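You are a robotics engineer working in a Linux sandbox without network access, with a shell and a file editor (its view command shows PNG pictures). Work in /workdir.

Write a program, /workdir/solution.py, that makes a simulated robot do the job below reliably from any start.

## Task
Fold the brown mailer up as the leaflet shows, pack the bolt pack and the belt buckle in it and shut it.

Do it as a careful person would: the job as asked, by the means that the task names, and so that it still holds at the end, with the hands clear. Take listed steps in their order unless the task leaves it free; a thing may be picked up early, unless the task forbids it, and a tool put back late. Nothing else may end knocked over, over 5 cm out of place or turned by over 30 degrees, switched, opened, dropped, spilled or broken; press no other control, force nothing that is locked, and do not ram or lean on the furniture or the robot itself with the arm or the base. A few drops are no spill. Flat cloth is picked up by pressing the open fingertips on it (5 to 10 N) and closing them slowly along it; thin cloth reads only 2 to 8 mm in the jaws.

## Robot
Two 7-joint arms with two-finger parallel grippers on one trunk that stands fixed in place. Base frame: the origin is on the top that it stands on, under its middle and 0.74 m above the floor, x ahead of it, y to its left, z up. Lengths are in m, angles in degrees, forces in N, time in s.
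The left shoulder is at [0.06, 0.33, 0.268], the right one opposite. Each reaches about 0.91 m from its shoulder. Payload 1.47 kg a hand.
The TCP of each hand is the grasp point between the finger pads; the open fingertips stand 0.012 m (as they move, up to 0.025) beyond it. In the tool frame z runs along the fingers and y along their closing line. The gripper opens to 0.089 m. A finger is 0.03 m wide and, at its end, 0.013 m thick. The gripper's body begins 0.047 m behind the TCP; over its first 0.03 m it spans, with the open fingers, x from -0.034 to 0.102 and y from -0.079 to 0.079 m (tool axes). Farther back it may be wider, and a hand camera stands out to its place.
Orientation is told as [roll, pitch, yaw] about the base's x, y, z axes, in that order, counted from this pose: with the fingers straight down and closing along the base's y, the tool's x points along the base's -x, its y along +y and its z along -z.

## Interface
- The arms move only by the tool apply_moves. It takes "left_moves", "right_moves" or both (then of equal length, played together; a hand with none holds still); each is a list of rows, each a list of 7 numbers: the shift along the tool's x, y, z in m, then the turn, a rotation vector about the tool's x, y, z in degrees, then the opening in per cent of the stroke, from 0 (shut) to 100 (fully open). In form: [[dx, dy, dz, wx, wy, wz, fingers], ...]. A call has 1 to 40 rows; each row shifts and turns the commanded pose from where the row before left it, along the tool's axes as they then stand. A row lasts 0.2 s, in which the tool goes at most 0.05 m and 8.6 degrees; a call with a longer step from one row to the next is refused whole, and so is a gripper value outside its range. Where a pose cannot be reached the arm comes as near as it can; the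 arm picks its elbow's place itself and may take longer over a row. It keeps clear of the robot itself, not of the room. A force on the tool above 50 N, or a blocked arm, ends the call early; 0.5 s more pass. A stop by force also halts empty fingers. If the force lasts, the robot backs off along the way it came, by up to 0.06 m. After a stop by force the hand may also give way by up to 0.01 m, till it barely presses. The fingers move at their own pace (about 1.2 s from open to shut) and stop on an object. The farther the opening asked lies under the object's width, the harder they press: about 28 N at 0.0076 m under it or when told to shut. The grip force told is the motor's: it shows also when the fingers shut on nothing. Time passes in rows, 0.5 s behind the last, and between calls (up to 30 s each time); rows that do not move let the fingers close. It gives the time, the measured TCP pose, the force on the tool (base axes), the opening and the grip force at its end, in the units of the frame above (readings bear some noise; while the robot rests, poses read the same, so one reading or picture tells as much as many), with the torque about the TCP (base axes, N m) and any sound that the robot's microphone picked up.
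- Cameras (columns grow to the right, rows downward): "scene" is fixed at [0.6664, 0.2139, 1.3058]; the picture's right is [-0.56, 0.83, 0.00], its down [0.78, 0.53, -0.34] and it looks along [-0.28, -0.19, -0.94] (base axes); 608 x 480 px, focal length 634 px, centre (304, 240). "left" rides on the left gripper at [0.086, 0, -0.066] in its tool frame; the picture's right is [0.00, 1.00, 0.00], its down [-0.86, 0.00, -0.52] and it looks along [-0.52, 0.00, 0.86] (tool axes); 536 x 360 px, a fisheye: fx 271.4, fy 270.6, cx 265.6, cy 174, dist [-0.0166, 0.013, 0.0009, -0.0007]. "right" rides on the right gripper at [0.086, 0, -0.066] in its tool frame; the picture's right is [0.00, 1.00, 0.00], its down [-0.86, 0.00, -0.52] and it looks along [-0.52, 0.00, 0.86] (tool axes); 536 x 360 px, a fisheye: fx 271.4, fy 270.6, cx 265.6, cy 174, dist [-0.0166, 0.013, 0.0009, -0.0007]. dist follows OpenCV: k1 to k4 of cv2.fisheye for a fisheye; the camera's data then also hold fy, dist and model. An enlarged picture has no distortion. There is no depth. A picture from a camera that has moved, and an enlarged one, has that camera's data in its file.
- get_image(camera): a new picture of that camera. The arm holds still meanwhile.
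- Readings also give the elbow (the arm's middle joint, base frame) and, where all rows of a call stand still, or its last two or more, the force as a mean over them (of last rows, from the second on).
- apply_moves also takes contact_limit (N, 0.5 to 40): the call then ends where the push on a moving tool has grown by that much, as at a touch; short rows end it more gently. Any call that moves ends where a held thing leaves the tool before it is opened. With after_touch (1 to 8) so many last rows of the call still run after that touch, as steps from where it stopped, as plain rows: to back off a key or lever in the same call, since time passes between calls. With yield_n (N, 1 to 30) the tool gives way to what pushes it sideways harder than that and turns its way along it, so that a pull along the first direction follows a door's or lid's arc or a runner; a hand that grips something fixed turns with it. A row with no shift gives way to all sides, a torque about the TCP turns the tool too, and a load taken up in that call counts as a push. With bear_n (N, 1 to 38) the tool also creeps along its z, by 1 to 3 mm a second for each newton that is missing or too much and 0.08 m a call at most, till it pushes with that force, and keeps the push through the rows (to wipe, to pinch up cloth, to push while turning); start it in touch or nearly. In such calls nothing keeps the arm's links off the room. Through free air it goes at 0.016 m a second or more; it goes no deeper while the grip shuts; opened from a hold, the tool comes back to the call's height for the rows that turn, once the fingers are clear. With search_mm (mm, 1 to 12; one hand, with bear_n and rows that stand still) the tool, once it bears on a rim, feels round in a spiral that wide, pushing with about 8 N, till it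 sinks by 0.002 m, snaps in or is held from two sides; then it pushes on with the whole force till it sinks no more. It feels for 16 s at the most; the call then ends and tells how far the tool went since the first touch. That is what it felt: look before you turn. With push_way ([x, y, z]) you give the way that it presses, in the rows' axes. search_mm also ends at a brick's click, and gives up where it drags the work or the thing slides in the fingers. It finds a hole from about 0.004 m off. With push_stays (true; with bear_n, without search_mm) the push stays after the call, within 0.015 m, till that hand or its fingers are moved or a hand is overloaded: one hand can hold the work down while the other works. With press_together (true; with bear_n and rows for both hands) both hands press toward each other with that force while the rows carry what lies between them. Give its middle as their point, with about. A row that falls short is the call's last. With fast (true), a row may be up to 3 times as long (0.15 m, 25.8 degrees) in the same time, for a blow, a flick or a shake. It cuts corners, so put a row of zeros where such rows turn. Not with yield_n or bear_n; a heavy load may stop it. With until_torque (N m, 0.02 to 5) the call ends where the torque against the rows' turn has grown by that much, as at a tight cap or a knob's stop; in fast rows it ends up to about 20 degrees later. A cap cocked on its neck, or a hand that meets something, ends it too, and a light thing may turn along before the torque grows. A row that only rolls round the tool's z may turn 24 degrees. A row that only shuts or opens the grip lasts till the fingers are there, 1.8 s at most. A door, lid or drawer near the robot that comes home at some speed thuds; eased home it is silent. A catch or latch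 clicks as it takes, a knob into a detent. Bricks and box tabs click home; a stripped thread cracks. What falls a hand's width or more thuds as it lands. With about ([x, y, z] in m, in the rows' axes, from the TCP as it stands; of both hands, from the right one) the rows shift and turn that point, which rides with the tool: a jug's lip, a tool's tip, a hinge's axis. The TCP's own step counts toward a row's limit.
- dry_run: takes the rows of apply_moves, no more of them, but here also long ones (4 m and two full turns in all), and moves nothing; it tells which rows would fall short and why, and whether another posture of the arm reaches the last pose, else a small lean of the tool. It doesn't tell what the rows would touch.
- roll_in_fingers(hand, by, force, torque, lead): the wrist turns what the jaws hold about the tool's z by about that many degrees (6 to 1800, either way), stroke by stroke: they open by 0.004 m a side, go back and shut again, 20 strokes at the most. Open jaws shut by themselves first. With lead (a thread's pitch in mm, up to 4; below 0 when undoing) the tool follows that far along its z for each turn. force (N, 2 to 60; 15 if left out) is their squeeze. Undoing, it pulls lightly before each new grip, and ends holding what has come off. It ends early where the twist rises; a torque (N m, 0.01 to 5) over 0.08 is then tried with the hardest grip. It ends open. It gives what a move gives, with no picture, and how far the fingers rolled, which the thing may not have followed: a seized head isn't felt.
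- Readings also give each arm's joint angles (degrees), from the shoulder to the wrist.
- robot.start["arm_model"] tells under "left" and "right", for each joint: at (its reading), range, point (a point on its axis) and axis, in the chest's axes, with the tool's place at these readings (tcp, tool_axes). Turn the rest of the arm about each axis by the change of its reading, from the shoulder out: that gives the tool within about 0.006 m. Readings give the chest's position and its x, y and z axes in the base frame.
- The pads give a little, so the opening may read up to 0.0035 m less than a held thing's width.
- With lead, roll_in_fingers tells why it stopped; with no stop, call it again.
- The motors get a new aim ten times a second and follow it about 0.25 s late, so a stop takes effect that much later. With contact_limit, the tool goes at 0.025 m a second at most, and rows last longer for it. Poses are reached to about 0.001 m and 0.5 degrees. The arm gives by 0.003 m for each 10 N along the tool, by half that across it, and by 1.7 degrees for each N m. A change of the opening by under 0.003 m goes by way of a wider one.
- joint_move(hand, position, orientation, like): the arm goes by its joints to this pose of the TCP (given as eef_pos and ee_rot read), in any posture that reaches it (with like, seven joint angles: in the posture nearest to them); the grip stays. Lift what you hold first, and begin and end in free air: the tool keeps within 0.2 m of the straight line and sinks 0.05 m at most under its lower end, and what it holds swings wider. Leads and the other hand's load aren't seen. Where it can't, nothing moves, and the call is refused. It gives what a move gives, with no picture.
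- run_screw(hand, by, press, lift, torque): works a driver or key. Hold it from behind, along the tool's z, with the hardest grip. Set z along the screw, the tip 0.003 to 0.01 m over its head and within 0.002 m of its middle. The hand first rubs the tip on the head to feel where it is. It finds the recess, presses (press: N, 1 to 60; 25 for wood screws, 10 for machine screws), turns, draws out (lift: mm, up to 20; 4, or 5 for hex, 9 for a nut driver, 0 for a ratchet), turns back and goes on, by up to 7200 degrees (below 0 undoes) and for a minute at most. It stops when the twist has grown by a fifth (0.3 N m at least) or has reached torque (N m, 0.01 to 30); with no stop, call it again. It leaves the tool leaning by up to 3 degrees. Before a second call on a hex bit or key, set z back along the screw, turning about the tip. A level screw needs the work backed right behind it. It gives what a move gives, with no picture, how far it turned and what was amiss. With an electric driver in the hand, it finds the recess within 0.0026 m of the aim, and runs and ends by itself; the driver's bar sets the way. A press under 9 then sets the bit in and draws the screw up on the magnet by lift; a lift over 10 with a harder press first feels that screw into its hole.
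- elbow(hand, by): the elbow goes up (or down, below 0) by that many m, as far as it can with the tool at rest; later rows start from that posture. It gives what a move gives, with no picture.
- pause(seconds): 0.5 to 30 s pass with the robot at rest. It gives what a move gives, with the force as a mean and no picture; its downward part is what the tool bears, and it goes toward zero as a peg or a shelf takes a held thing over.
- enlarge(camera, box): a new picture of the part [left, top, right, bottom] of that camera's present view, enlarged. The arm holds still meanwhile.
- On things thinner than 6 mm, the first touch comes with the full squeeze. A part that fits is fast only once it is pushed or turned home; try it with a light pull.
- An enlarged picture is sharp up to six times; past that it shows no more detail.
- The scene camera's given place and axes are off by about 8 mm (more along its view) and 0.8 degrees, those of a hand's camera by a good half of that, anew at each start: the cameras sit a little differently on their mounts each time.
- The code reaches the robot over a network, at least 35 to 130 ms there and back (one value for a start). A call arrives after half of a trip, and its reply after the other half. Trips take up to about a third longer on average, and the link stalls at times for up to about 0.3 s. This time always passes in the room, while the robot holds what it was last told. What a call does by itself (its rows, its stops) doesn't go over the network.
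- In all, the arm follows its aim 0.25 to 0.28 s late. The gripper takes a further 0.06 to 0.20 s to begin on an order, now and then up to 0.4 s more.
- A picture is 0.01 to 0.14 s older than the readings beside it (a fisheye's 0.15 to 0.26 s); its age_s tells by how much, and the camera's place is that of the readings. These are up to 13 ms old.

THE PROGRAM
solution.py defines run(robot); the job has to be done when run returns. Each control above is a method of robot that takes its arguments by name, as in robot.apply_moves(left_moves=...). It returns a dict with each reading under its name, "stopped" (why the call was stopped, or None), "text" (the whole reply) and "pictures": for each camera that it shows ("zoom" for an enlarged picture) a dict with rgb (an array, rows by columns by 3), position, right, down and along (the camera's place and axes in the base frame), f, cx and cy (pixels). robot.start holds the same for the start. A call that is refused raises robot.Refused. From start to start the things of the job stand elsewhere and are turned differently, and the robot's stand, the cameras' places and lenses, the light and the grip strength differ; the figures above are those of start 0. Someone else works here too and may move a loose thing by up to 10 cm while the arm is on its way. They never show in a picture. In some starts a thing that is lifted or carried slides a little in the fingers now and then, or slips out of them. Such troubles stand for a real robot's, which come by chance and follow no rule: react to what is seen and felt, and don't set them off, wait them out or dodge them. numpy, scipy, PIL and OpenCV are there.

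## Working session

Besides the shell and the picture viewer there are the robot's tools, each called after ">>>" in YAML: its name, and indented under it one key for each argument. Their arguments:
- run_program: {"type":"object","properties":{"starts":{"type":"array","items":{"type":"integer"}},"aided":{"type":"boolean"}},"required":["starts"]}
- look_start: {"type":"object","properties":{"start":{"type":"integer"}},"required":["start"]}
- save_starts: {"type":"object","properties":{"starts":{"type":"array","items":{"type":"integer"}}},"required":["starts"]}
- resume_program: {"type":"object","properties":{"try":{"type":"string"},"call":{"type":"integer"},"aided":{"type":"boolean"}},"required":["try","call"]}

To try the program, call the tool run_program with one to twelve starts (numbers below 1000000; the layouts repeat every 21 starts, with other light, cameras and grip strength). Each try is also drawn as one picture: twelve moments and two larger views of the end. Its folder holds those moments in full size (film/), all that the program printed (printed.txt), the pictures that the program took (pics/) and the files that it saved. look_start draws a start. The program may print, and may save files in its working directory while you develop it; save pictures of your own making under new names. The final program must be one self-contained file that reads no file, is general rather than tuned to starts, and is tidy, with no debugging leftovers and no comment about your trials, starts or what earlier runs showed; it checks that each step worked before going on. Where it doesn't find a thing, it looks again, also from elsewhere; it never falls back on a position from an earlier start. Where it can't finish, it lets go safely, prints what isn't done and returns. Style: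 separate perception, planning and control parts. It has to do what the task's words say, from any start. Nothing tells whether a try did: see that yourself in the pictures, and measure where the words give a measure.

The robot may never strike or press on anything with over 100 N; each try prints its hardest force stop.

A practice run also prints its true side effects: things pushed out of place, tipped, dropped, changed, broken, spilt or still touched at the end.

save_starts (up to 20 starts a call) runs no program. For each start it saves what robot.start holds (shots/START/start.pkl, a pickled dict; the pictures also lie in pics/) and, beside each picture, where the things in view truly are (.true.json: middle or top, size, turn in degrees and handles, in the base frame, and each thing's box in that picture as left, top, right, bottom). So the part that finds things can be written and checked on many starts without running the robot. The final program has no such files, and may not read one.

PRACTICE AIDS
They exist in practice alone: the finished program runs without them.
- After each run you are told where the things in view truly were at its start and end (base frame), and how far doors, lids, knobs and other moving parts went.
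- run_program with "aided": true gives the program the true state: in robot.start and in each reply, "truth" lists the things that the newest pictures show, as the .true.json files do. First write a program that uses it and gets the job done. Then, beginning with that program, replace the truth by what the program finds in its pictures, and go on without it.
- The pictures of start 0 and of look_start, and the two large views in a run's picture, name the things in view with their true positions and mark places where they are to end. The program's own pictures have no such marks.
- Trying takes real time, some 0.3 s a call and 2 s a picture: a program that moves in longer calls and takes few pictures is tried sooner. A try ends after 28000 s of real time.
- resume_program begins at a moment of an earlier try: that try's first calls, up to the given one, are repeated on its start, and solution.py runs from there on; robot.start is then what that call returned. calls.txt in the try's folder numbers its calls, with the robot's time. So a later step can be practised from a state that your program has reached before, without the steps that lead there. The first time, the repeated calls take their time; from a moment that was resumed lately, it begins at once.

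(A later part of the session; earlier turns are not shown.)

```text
truly, parts that move: brown mailer left front ear turns from 90 (shut) to 0 (open) degrees: -0 at the start, -0 to 157.1 on the way, 89.5 at the end; brown mailer front wall turns from 90 (shut) to 0 (open) degrees: 0 at the start, -0.4 to 129.9 on the way, 86.7 at the end; brown mailer right front ear turns from 90 (shut) to 0 (open) degrees: -0 at the start, -0 to 153.1 on the way, 89.5 at the end; brown mailer left inner wall turns from 90 (shut) to 0 (open) degrees: 0 at the start, 0 to 109.5 on the way, 88.8 at the end; brown mailer left wall top turns from 90 (shut) to 0 (open) degrees: 0 at the start, 0 to 98.3 on the way, 90.6 at the end; brown mailer left outer wall turns from 90 (shut) to 0 (open) degrees: -0 at the start, -0.3 to 90.5 on the way, 89.5 at the end; brown mailer right outer wall turns from 90 (shut) to 0 (open) degrees: -0 at the start, -0 to 90.5 on the way, 89.6 at the end; brown mailer right wall top turns from 90 (shut) to 0 (open) degrees: 0 at the start, 0 to 89.5 on the way, 83.3 at the end
Trouble in folding the front wall: the right arm did not get through: it fell short
the right arm did not get through: it fell short
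Trouble in packing the bolt pack: the right arm did not get through: stopped in row 8 (right hand): the held thing left the tool; the commanded pose is now the measured one
Trouble in packing the belt buckle: the left hand has met something in its way
Trouble in packing the belt buckle: the left hand has met something in its way
Trouble in shutting the lid: the tuck panel stands at 75 degrees
Trouble in shutting the lid: the tuck panel stands at 75 degrees
Trouble in shutting the lid: the tuck panel stands at 75 degrees
Trouble in shutting the lid: the tuck panel stands at 75 degrees
Not done: shutting the lid.

start 38: the program ran to its end; ended at 957 s after 427 calls; force stops 0; side effects: none; picture: runs/054_start38/film.png
truly, at the start (base frame, m): brown mailer middle [0.21, 0.101, 0.002], turned 75.0 degrees; bolt pack middle [0.291, -0.259, 0.009], turned -9.0 degrees; brown mailer inside top [0.206, 0.102, 0.003], turned 75.0 degrees; belt buckle middle [0.19, 0.374, 0.011], turned -44.0 degrees; brown mailer left front ear middle [0.264, -0.032, 0.002], turned to -0.0 degrees (shut 90.0, open 0.0); brown mailer front wall middle [0.295, 0.078, 0.002], turned to 0.0 degrees (shut 90.0, open 0.0); brown mailer right front ear middle [0.323, 0.19, 0.002], turned to -0.0 degrees (shut 90.0, open 0.0); brown mailer left outer wall middle [0.178, -0.02, 0.002], turned to -0.0 degrees (shut 90.0, open 0.0); brown mailer left wall top middle [0.169, -0.053, 0.002], turned to 0.0 degrees (shut 90.0, open 0.0); brown mailer left inner wall middle [0.16, -0.086, 0.002], turned to 0.0 degrees (shut 90.0, open 0.0); brown mailer right outer wall middle [0.242, 0.222, 0.002], turned to -0.0 degrees (shut 90.0, open 0.0); brown mailer right wall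 top middle [0.251, 0.256, 0.002], turned to 0.0 degrees (shut 90.0, open 0.0); brown mailer left back ear middle [0.097, 0.012, 0.002], turned to 0.0 degrees (shut 90.0, open 0.0); brown mailer back wall middle [0.125, 0.124, 0.002], turned to -0.0 degrees (shut 90.0, open 0.0); brown mailer right inner wall middle [0.26, 0.289, 0.002], turned to 0.0 degrees (shut 90.0, open 0.0)
truly, at the end (base frame, m): brown mailer middle [0.289, -0.029, 0.002], turned -62.0 degrees; bolt pack middle [0.311, -0.049, 0.012], turned -153.0 degrees; brown mailer inside top [0.292, -0.027, 0.003], turned -62.0 degrees; belt buckle middle [0.28, 0.001, 0.014], turned -152.0 degrees; brown mailer right wall top middle [0.331, -0.109, 0.064], turned to 91.2 degrees (shut 90.0, open 0.0); brown mailer right outer wall middle [0.332, -0.112, 0.033], turned to 89.5 degrees (shut 90.0, open 0.0); brown mailer right lid wing middle [0.329, -0.095, 0.044], turned to 103.3 degrees (shut 90.0, open 0.0); brown mailer right inner wall middle [0.329, -0.106, 0.033], turned to 88.1 degrees (shut 90.0, open 0.0); memory key middle [0.28, -0.419, 0.014], turned 82.0 degrees; brown mailer lid middle [0.294, -0.026, 0.067], turned to 91.6 degrees (shut 90.0, open 0.0); brown mailer left back ear middle [0.277, 0.066, 0.033], turned to 89.5 degrees (shut 90.0, open 0.0); memory key middle [0.28, -0.477, 0.014], turned 86.0 degrees; brown mailer left wall top middle [0.247, 0.051, 0.064], turned to 92.3 degrees (shut 90.0, open 0.0); brown mailer left lid wing middle [0.257, 0.041, 0.044], turned to 102.8 degrees (shut 90.0, open 0.0); brown mailer back wall middle [0.341, -0.002, 0.033], turned to 85.9 degrees (shut 90.0, open 0.0); switch slider middle [0.205, -0.419, 0.017], turned 102.0 degrees
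truly, parts that move: brown mailer left front ear turns from 90 (shut) to 0 (open) degrees: -0 at the start, -0 to 153.2 on the way, 89.5 at the end; brown mailer front wall turns from 90 (shut) to 0 (open) degrees: 0 at the start, -3 to 129.9 on the way, 87.9 at the end; brown mailer right front ear turns from 90 (shut) to 0 (open) degrees: -0 at the start, -0 to 151.7 on the way, 89.5 at the end; brown mailer left outer wall turns from 90 (shut) to 0 (open) degrees: -0 at the start, -0.8 to 90.4 on the way, 89.5 at the end; brown mailer left wall top turns from 90 (shut) to 0 (open) degrees: 0 at the start, 0 to 98.4 on the way, 92.3 at the end; brown mailer left inner wall turns from 90 (shut) to 0 (open) degrees: 0 at the start, 0 to 109.4 on the way, 87 at the end; brown mailer right outer wall turns from 90 (shut) to 0 (open) degrees: -0 at the start, -0.1 to 90.4 on the way, 89.5 at the end; brown mailer right wall top turns from 90 (shut) to 0 (open) degrees: 0 at the start, 0 to 99.4 on the way, 91.2 at the end
The mailer is folded, packed and shut.
```

```bash
cd /workdir; ls; ls runs | tail -20; wc -l src/*.py
```

```text
dev
pics
runs
shots
solution.py
src
start0
048_start3
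048_start5
048_start9
049_start1
050_start1
051_start3
052_start14
053_start14
054_start23
054_start24
054_start25
054_start27
054_start28
054_start29
054_start31
054_start32
054_start34
054_start36
054_start37
054_start38
  159 src/a_base.py
  223 src/b_arm.py
  326 src/c_see.py
  320 src/d_strokes.py
  209 src/e_control.py
  425 src/f_job.py
 1662 total
```

```bash
cd /workdir; cat src/f_job.py
```

```text
# ====================================================================== the job

class Job:
    """The steps of the job. The left hand holds the mailer and the right hand folds it."""

    def __init__(self, robot):
        self.arms = Arms(robot, Room())
        self.eyes = Eyes(self.arms)
        self.mailer, self.items = Mailer(), [bolt_pack(), belt_buckle()]
        self.shift, self.bulge = 0., (0, 0)
        self.side = 0          # the side of the mailer that faces the right arm, once it is at a work place
        self.clicks_before = {}    # for each side wall that has been begun
        self.hold = None       # while the left hand holds the front wall: its pose for an angle of that wall

    @property
    def room(self):
        return self.arms.room

    @property
    def box(self):
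        return self.mailer.frame

    def steps(self):
        """Each step: its name, the folds to look at again before another try, the method and its arguments."""
        pack, buckle = self.items
        return [('measuring the table', None, self.measure_table),
                ('looking round', None, self.survey),
                ('folding the front wall', None, self.raise_front_wall),
                ('folding the back wall', ['back', 'lid'], self.raise_back_wall),
                ('folding the first ears', [], self.fold_ears, 1),
                ('setting the back wall upright', ['back', 'lid'], self.tilt_lid, True),
                ('locking the first side wall', [], self.roll_wall, 1),
                ('laying the lid back', ['lid'], self.tilt_lid, False),
                ('turning the mailer round', None, self.turn_round, 1),
                ('folding the second ears', [], self.fold_ears, -1),
                ('locking the second side wall', [], self.roll_wall, -1),
                ('folding the tuck flap', ['lid', 'tuck'], self.fold_tuck, -1),
                ('folding the first wing', ['lid', ('wing', -1)], self.fold_wing, -1, False),
                ('turning the mailer back', None, self.turn_round, -1),
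                ('packing the bolt pack', [], self.pack, pack, .03),
                ('packing the belt buckle', [], self.pack, buckle, -.031),
                ('folding the second wing', ['lid', ('wing', 1)], self.fold_wing, 1, True),
                ('shutting the lid', ['lid', 'tuck'], self.shut)]

    # ------------------------------------------------------------------ helpers

    def right(self, stroke, *names, **options):
        for name in names:
            self.arms.move('right', stroke[name], **options)

    def pinch(self, stroke, what):
        """Goes the stroke's approach and shuts the right hand on a single layer of card."""
        self.right(stroke, 'approach')
        self.arms.grip('right', 0)
        self.arms.feel('right', what, .0015, .006)

    def mind(self):
        """Has the arms keep clear of the mailer as it stands now."""
        placed = self.mailer.placements()
        self.room.work = [('tray', self.box.axes, self.box.origin, ((-.145, -.07, -1), (.145, .07, .07)))]
        self.room.work += [('lid', *placed[i], self.mailer.slabs[i].bounds) for i in self.mailer.branch('lid')]

    def look(self, *folds):
        """Sees where the mailer is, and how the named folds stand."""
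        self.mind()
        azimuth = self.box.yaw + {1: -20, -1: 200}[self.side] if self.side else -45
        self.eyes.find_mailer(self.mailer, azimuth, folds)
        self.mind()

    def check(self, folds):
        """`folds` gives the angle that each fold should have now and the least that will do."""
        for key, (angle, _) in folds.items():
            self.mailer[key] = angle
        self.look(*folds)
        for key, (_, least) in folds.items():
            if self.mailer[key] < least:
                raise Trouble(f'the {key if isinstance(key, str) else key[0]} panel stands at {self.mailer[key]:.0f} degrees')

    def take_hold(self, side, **grip):
        """Has the left hand hold the mailer by its front wall, upright, at the work place for this side.

        Where the left hand cannot fetch the mailer, the right hand brings it."""
        goal = work_place(self.room, side, self.shift)
        for _ in range(7):
            by = wrap(goal.yaw - self.box.yaw)
            there = np.linalg.norm(goal.origin - self.box.origin) < (.02 if self.hold else .01) and abs(by) < (7 if self.hold else 4)
            if self.hold and self.hold.keywords == grip and there and self.arms.opening('left') > .0015:
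                return
            if self.hold:
                self.let_go()
                self.look('front')
                continue
            frames = [self.box] + ([] if there else slide(self.box, goal, by, (0, 0) if self.side else self.bulge))
            frames, angle = [frame.mirrored(side) for frame in frames], min(self.mailer['front'], 86)
            self.arms.park('right')
            try:
                arm, stroke = 'left', self.arms.prepare('left', carry_stroke(frames, angle, grip), margin=.005 if there else .012)
            except NoWay:
                self.arms.park('left')
                arm, stroke = 'right', self.arms.prepare('right', carry_stroke(frames, angle, dict(u=.035, lean=0)), either_way=True)
            try:
                self.arms.reach(arm, stroke['approach'])
                self.arms.grip(arm, 0)
                self.arms.feel(arm, 'the front wall', .0015, .006)
                self.arms.move(arm, stroke['carry'], step=.02, carrying=True)
                self.mailer.put(frames[-1])
                self.mailer['front'], self.side = 90, side
                if arm == 'left':
                    self.hold = partial(holder, frames[-1], **grip)
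                else:
                    self.arms.move(arm, stroke['leave'], step=.02)
                    self.mailer['front'] = angle
            except Trouble as trouble:
                print(trouble)
                self.arms.withdraw(arm)
                self.arms.park(arm)
            self.look('front')
        raise Trouble('the mailer does not come to its work place')

    def recover(self):
        """After trouble, sets down what a hand carries and takes the hands out of the work; the holding hand stays."""
        for arm in ('right',) if self.hold else ('right', 'left'):
            hand = self.arms.aim[arm]
            if hand.width == 0 and self.arms.opening(arm) > .035:
                self.arms.move(arm, [hand.shifted((.025 - hand.p[2]) * UP)], step=.005, contact_limit=4.)
            if self.room.gaps(arm, self.arms.joints(arm), None).min() < .015:
                self.arms.withdraw(arm)

    def let_go(self):
        if self.hold:
            hold, self.hold = self.hold, None
            self.arms.move('left', [hold(87)])
            self.arms.grip('left', .056)
            self.mailer['front'] = 90 if self.mailer.fixed else 65
            self.arms.move('left', [self.arms.aim['left'].backed(.08)], step=.02)
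            self.arms.park('left')

    # ------------------------------------------------------------------ steps

    def measure_table(self):
        """Measures the right camera and the table, which tells where the shelf is. Till then the left arm keeps still."""
        pictures = list(islice(self.eyes.pictures('right', (.2, .22, 0), [(-90, 45), (-110, 45), (-70, 40), (-90, 32)], .52), 1))
        pictures += self.eyes.calibrate('right', self.mailer)
        self.arms.room = Room(table_edge(pictures, 0, np.arange(-.4, .36, .004)), table_edge(pictures, 1, np.arange(.12, .3, .002)))

    def survey(self):
        """Measures the left camera and finds the things to be packed."""
        self.arms.park('right')
        self.eyes.calibrate('left', self.mailer)
        for item, first in zip(self.items, (-1, 1)):
            self.eyes.find_item(item, self.box, [(.2, first * y) for y in (.31, -.31, 0)])
        self.arms.park('left')

    def drag(self):
        goal = pinch_place(self.room, self.box)
        for u in (-.125, .125, 0) if abs(wrap(goal.yaw - self.box.yaw)) > 8 else (0, -.125):
            try:
                stroke = self.arms.prepare('right', drag_stroke(self.room, self.box, goal, u), either_way=True, margin=.012)
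                break
            except NoWay:
                continue
        else:
            raise NoWay('the right arm does not reach the blank')
        self.right(stroke, 'approach', step=.02)
        if self.arms.move('right', [self.arms.aim['right'].shifted(-.012 * UP)], step=.003, contact_limit=2.):
            sink = self.arms.aim['right'].p - stroke['drag'][0].p - .002 * UP
            self.arms.move('right', [hand.shifted(sink) for hand in stroke['drag']], step=.008, swing=4)
            self.mailer.put(stroke_end(self.box, stroke['drag']))
        self.arms.move('right', [self.arms.aim['right'].backed(.1)], step=.02)

    def reach_front_wall(self):
        """Draws the blank forward and round till a finger can get under its front wall. Gives the stroke that folds it."""
        for _ in range(10):
            self.look('front')
            angle = self.mailer['front']
            if self.box.to_base(on_front_wall(.06, 0, .036))[0] > self.room.front + .02 or angle > 25:
                try:
                    strokes = [front_wall_stroke(self.box, skew - self.box.yaw, angle) for skew in (42, 50, 58)]
                    return self.arms.prepare('right', *strokes, margin=.02)
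                except NoWay:
                    pass
            self.drag()
        raise Trouble('the blank does not follow the fingers')

    def raise_front_wall(self):
        stroke = self.reach_front_wall()
        self.pinch(stroke, 'the front wall')
        self.right(stroke, 'fold', 'ease', 'leave')
        self.check({'front': (72, 50)})
        self.shift, self.bulge = way_round(self.room, self.box, self.items)

    def raise_back_wall(self):
        self.take_hold(1, lean=4)
        stroke = self.arms.prepare('right', back_wall_stroke(self.box, *self.lid_angles()))
        self.pinch(stroke, 'the wing')
        self.right(stroke, 'lift')
        self.arms.move('left', [self.hold(85), self.hold(80)])
        self.right(stroke, 'fold')
        self.arms.wait(10)
        self.right(stroke, 'ease', 'leave')
        self.arms.move('left', [self.hold(85), self.hold(90)])
        self.mailer['lid'] = -38
        self.check({'back': (84, 70), 'lid': (-38, -90)})

    def fold_ears(self, side):
        self.take_hold(side)
        box = self.box.mirrored(side)
        for out in (-1, 1):
            stroke = self.arms.prepare('right', ear_stroke(box, out))
            self.right(stroke, 'approach', 'fold')
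            self.arms.wait(10)
            self.right(stroke, 'leave')
        self.check({('front ear', side): (88, 55), ('back ear', side): (88, 55)})

    def tilt_lid(self, upright):
        """A lid that leans back draws the back wall with it, whose ear then stands too high for the first side wall."""
        self.take_hold(1)
        stroke = self.arms.prepare('right', lid_tilt_stroke(self.box, *self.lid_angles(), upright))
        self.pinch(stroke, 'the wing')
        self.right(stroke, 'fold')
        self.arms.wait(.5 if upright else 8)
        self.right(stroke, 'ease', 'leave')
        self.check({'back': (84, 78), 'lid': (0, -20)} if upright else {'lid': (-38, -90)})

    def roll_wall(self, side):
        self.take_hold(side)
        stroke = self.arms.prepare('right', side_wall_stroke(self.box.mirrored(side), side in self.clicks_before))
        clicks = self.clicks_before.setdefault(side, self.arms.clicks)
        self.mailer['outer', side], self.mailer['top', side], self.mailer['inner', side] = 55, 60, 40
        self.right(stroke, 'approach', 'lift')
        for _ in range(3):
            self.right(stroke, 'crease', step=.004)
            self.arms.wait(4)
            self.right(stroke, 'ease', 'roll', step=.006)
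            if self.arms.opening('right') < .039 and self.arms.force('right')[2] < 9:
                break
            self.arms.move('right', stroke['roll'][::-1] + stroke['ease'][-1:], step=.006)
        else:
            raise Trouble('the side wall does not roll in')
        self.right(stroke, 'squeeze', step=.002)
        self.arms.feel('right', 'the rolled side wall', .006, .013)
        self.right(stroke, 'draw', step=.002)
        self.right(stroke, 'release')
        for shift in (0, .002, -.002):
            press, leave = ([hand.shifted(self.box.axes @ (side * shift, 0, 0)) for hand in stroke[name]] for name in ('press', 'leave'))
            self.arms.move('right', press, step=.004)
            seated = self.arms.force('right')[2] > 15
            self.arms.move('right', leave)
            if seated:
                break
        if self.arms.clicks < clicks + 2:
            raise Trouble('the tabs of the side wall have not clicked')
        self.mailer.fix({(name, side): 90 for name in ('outer', 'top', 'inner', 'front ear', 'back ear')} | {'front': 90, 'back': 85})
        self.look()

    def turn_round(self, side):
        """Turns the mailer by a finished side wall, the lid passing outside, till the other side is at hand."""
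        self.let_go()
        self.look()
        goal = work_place(self.room, -side, self.shift)
        goal = Frame(max(goal.x, .26), goal.y, goal.yaw)
        frames = slide(self.box, goal, -side * ((side * (self.box.yaw - goal.yaw) + 90) % 360 - 90))
        stroke = self.arms.prepare('right', turn_stroke(self.box.mirrored(side), frames), either_way=True)
        self.arms.reach('right', stroke['approach'])
        self.arms.grip('right', 0)
        self.arms.feel('right', 'the side wall', .006, .014)
        self.right(stroke, 'carry', step=.02, swing=7, carrying=True)
        self.right(stroke, 'leave')
        self.mailer.put(goal)
        self.side = -side
        self.look()

    def lid_angles(self):
        return self.mailer['back'], self.mailer['back'] + self.mailer['lid']

    def fold_tuck(self, side):
        stroke = self.arms.prepare('right', tuck_stroke(self.box.mirrored(side), *self.lid_angles()))
        self.pinch(stroke, 'the tuck flap')
        self.right(stroke, 'fold')
        self.arms.wait(3)
        self.right(stroke, 'ease', 'leave')
        self.check({'tuck': (62, 40)})

    def fold_wing(self, side, last):
        """Folds a wing of the lid so that it stays. After the last one, the lid is tipped forwards."""
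        self.take_hold(side, **(dict(reach=.036) if last else {}))
        box = self.box.mirrored(side)
        if self.mailer['wing', side] < 25:
            stroke = self.arms.prepare('right', wing_bend_stroke(box, *self.lid_angles()))
            self.pinch(stroke, 'the wing')
            self.right(stroke, 'fold', 'ease', 'leave')
        stroke = self.arms.prepare('right', wing_squeeze_stroke(box, *self.lid_angles(), last))
        self.right(stroke, 'approach', 'sweep', 'squeeze')
        self.arms.feel('right', 'the wing on the lid', .005, .014)
        if last:
            self.let_go()
            self.right(stroke, 'lower')
            self.mailer['lid'] = 33
        self.arms.wait(10)
        self.right(stroke, 'leave')
        self.check({'lid': (self.mailer['lid'], -90), ('wing', side): (103, 80)})

    def pack(self, item, u):
        """Lays the item across the mailer's floor at u. One that lies awkwardly is first brought into easy reach."""
        others = [other for other in self.items if other is not item]
        for _ in range(6):
            self.eyes.find_item(item, self.box, [item.frame.origin, self.box.origin, (.2, -.31), (.2, .31)])
            outline = self.box.from_base(item.rim()[:, 0])
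            if (outline.min(0)[:2] > (u - .045, -.05)).all() and (outline.max(0)[:2] < (u + .045, .064)).all():
                return
            for arm, stroke, pick in self.hover(item, self.box.to_base((u, 0, 0)), free_spots(self.room, self.box, item, others)):
                seen = item.frame
                if not locate_item(item, self.eyes.picture(arm), seen.origin, .03, self.box) or abs(wrap(item.frame.yaw - seen.yaw)) > 12:
                    raise Trouble(f'the {item.name} is no longer where it was')
                if self.arms.gets_through(arm, stroke | pick()):
                    self.carry(item, arm, stroke | pick())
                    break
            else:
                self.shove(item, others)
            self.look()
        raise Trouble(f'the {item.name} does not come to lie in the mailer')

    def hover(self, item, place, spots):
        """Brings a hand over the item in one way after another, each with a stroke to its place or else to a free spot."""
        arms = sorted(OTHER, key=lambda arm: -abs(SHOULDER[arm][1] - item.frame.y))
        plans = [(arm, 0, way, True) for way in (1, -1) for arm in arms]
        plans += [(arm, lean, way, False) for lean in (0, 20, -20, 35, -35, 50, -50) for arm in arms for way in (1, -1)]
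        for margin in (.015, .006):
            for arm, lean, way, packed in list(plans):
                pick, at = pick_stroke(item, lean, way), AT_PACKING if packed or item.level else AT_TABLE
                if max(best_postures(self.room, arm, [whole(pick)], self.arms.joints(arm), None, at), key=itemgetter(0), default=[0])[0] < margin:
                    continue
                goals = [[Frame(*place[:2], self.box.yaw - 90 * way)]] if packed else \
                        [[Frame(*spot, item.frame.yaw + spin) for spin in (0, 60, -60, 120, -120)] for spot in spots]
                for group in goals:
                    strokes = [pick | rest for goal in group for rest in place_strokes(item, lean, way, self.box, goal, packed)]
                    try:
                        stroke = self.arms.prepare_past(arm, strokes, at, margin)
                    except NoWay:
                        continue
                    plans.remove((arm, lean, way, packed))
                    yield arm, stroke, partial(pick_stroke, item, lean, way)
                    break

    def shove(self, item, others):
        for strokes in shove_strokes(self.room, self.box, item, others):
            for arm in OTHER:
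                try:
                    stroke = self.arms.prepare_past(arm, strokes, AT_TABLE, .006)
                except NoWay:
                    continue
                if self.arms.gets_through(arm, stroke):
                    self.arms.reach(arm, stroke['down'])
                    self.arms.move(arm, stroke['push'], step=.005, contact_limit=6.)
                    self.arms.move(arm, [self.arms.aim[arm].shifted(stroke['leave'][0].p - stroke['push'][0].p)])
                    item.values[:2] += .7 * (stroke['push'][0].p - stroke['down'][0].p)[:2]
                    return self.arms.park(arm)
        raise NoWay(f'the {item.name} is out of reach')

    def carry(self, item, arm, stroke):
        """Picks the item up and takes it to the goal. If something is in the way there, it is put back."""
        held = f'the {item.name}', item.size[1] - .007, item.size[1] + .004
        self.arms.move(arm, stroke['approach'], step=.02)
        self.arms.reach(arm, stroke['down'], 8.)
        self.arms.grip(arm, 0)
        self.arms.feel(arm, *held)
        self.arms.move(arm, stroke['lift'] + stroke['carry'], step=.02, swing=7, carrying=True)
        self.arms.feel(arm, *held)
        self.arms.move(arm, stroke['lower'], step=.004, contact_limit=4.)
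        if self.arms.aim[arm].p[2] > stroke['lower'][0].p[2] + .02:
            self.arms.move(arm, stroke['carry'][::-1] + stroke['lift'], step=.02, swing=7)
            self.arms.move(arm, [stroke['down'][0].opened(0.)], step=.004, contact_limit=4.)
            self.arms.grip(arm, stroke['down'][0].width)
            self.arms.move(arm, stroke['approach'][::-1])
            return
        above = (self.arms.aim[arm].p[2] - stroke['lower'][0].p[2]) * UP
        self.arms.move(arm, [hand.shifted(above) for hand in stroke['settle']], step=.003)
        self.arms.grip(arm, stroke['leave'][0].width)
        self.arms.move(arm, stroke['leave'][1:])
        item.put(stroke_end(item.frame, stroke['down'] + stroke['settle']))
        self.arms.park(arm)

    def shut(self):
        stop = self.arms.prepare('left', backstop_stroke(self.box), either_way=True)
        self.arms.move('left', stop['approach'])
        stroke = self.arms.prepare('right', shut_stroke(self.box), either_way=True)
        self.right(stroke, 'approach')
        self.right(stroke, 'lead', 'press', step=.004, swing=3)
        self.right(stroke, 'leave')
        self.arms.move('left', stop['leave'])
        self.mailer.fix({('wing', 1): 90, ('wing', -1): 90, 'back': 89})
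        self.mailer['lid'] = 90
        self.mind()
        self.arms.park('left')
        self.check({'lid': (89, 84), 'tuck': (92, 80)})
        self.arms.park('right')


def run(robot):
    job = Job(robot)
    steps = job.steps()
    failures = 0
    while steps and failures < 4:
        name, folds, step, *arguments = steps[0]
        try:
            if failures:
                job.recover()
                if folds is not None:
                    job.look(*folds)
            step(*arguments)
            steps, failures = steps[1:], 0
        except (Trouble, robot.Refused) as trouble:
            print(f'Trouble in {name}: {trouble}')
            failures += 1
    if steps:
        for way_out in (job.recover, job.let_go):
            try:
                way_out()
            except (Trouble, robot.Refused) as trouble:
                print(f'Trouble in letting go: {trouble}')
        print('Not done: ' + ', '.join(name for name, *_ in steps) + '.')
    else:
        print('The mailer is folded, packed and shut.')
```

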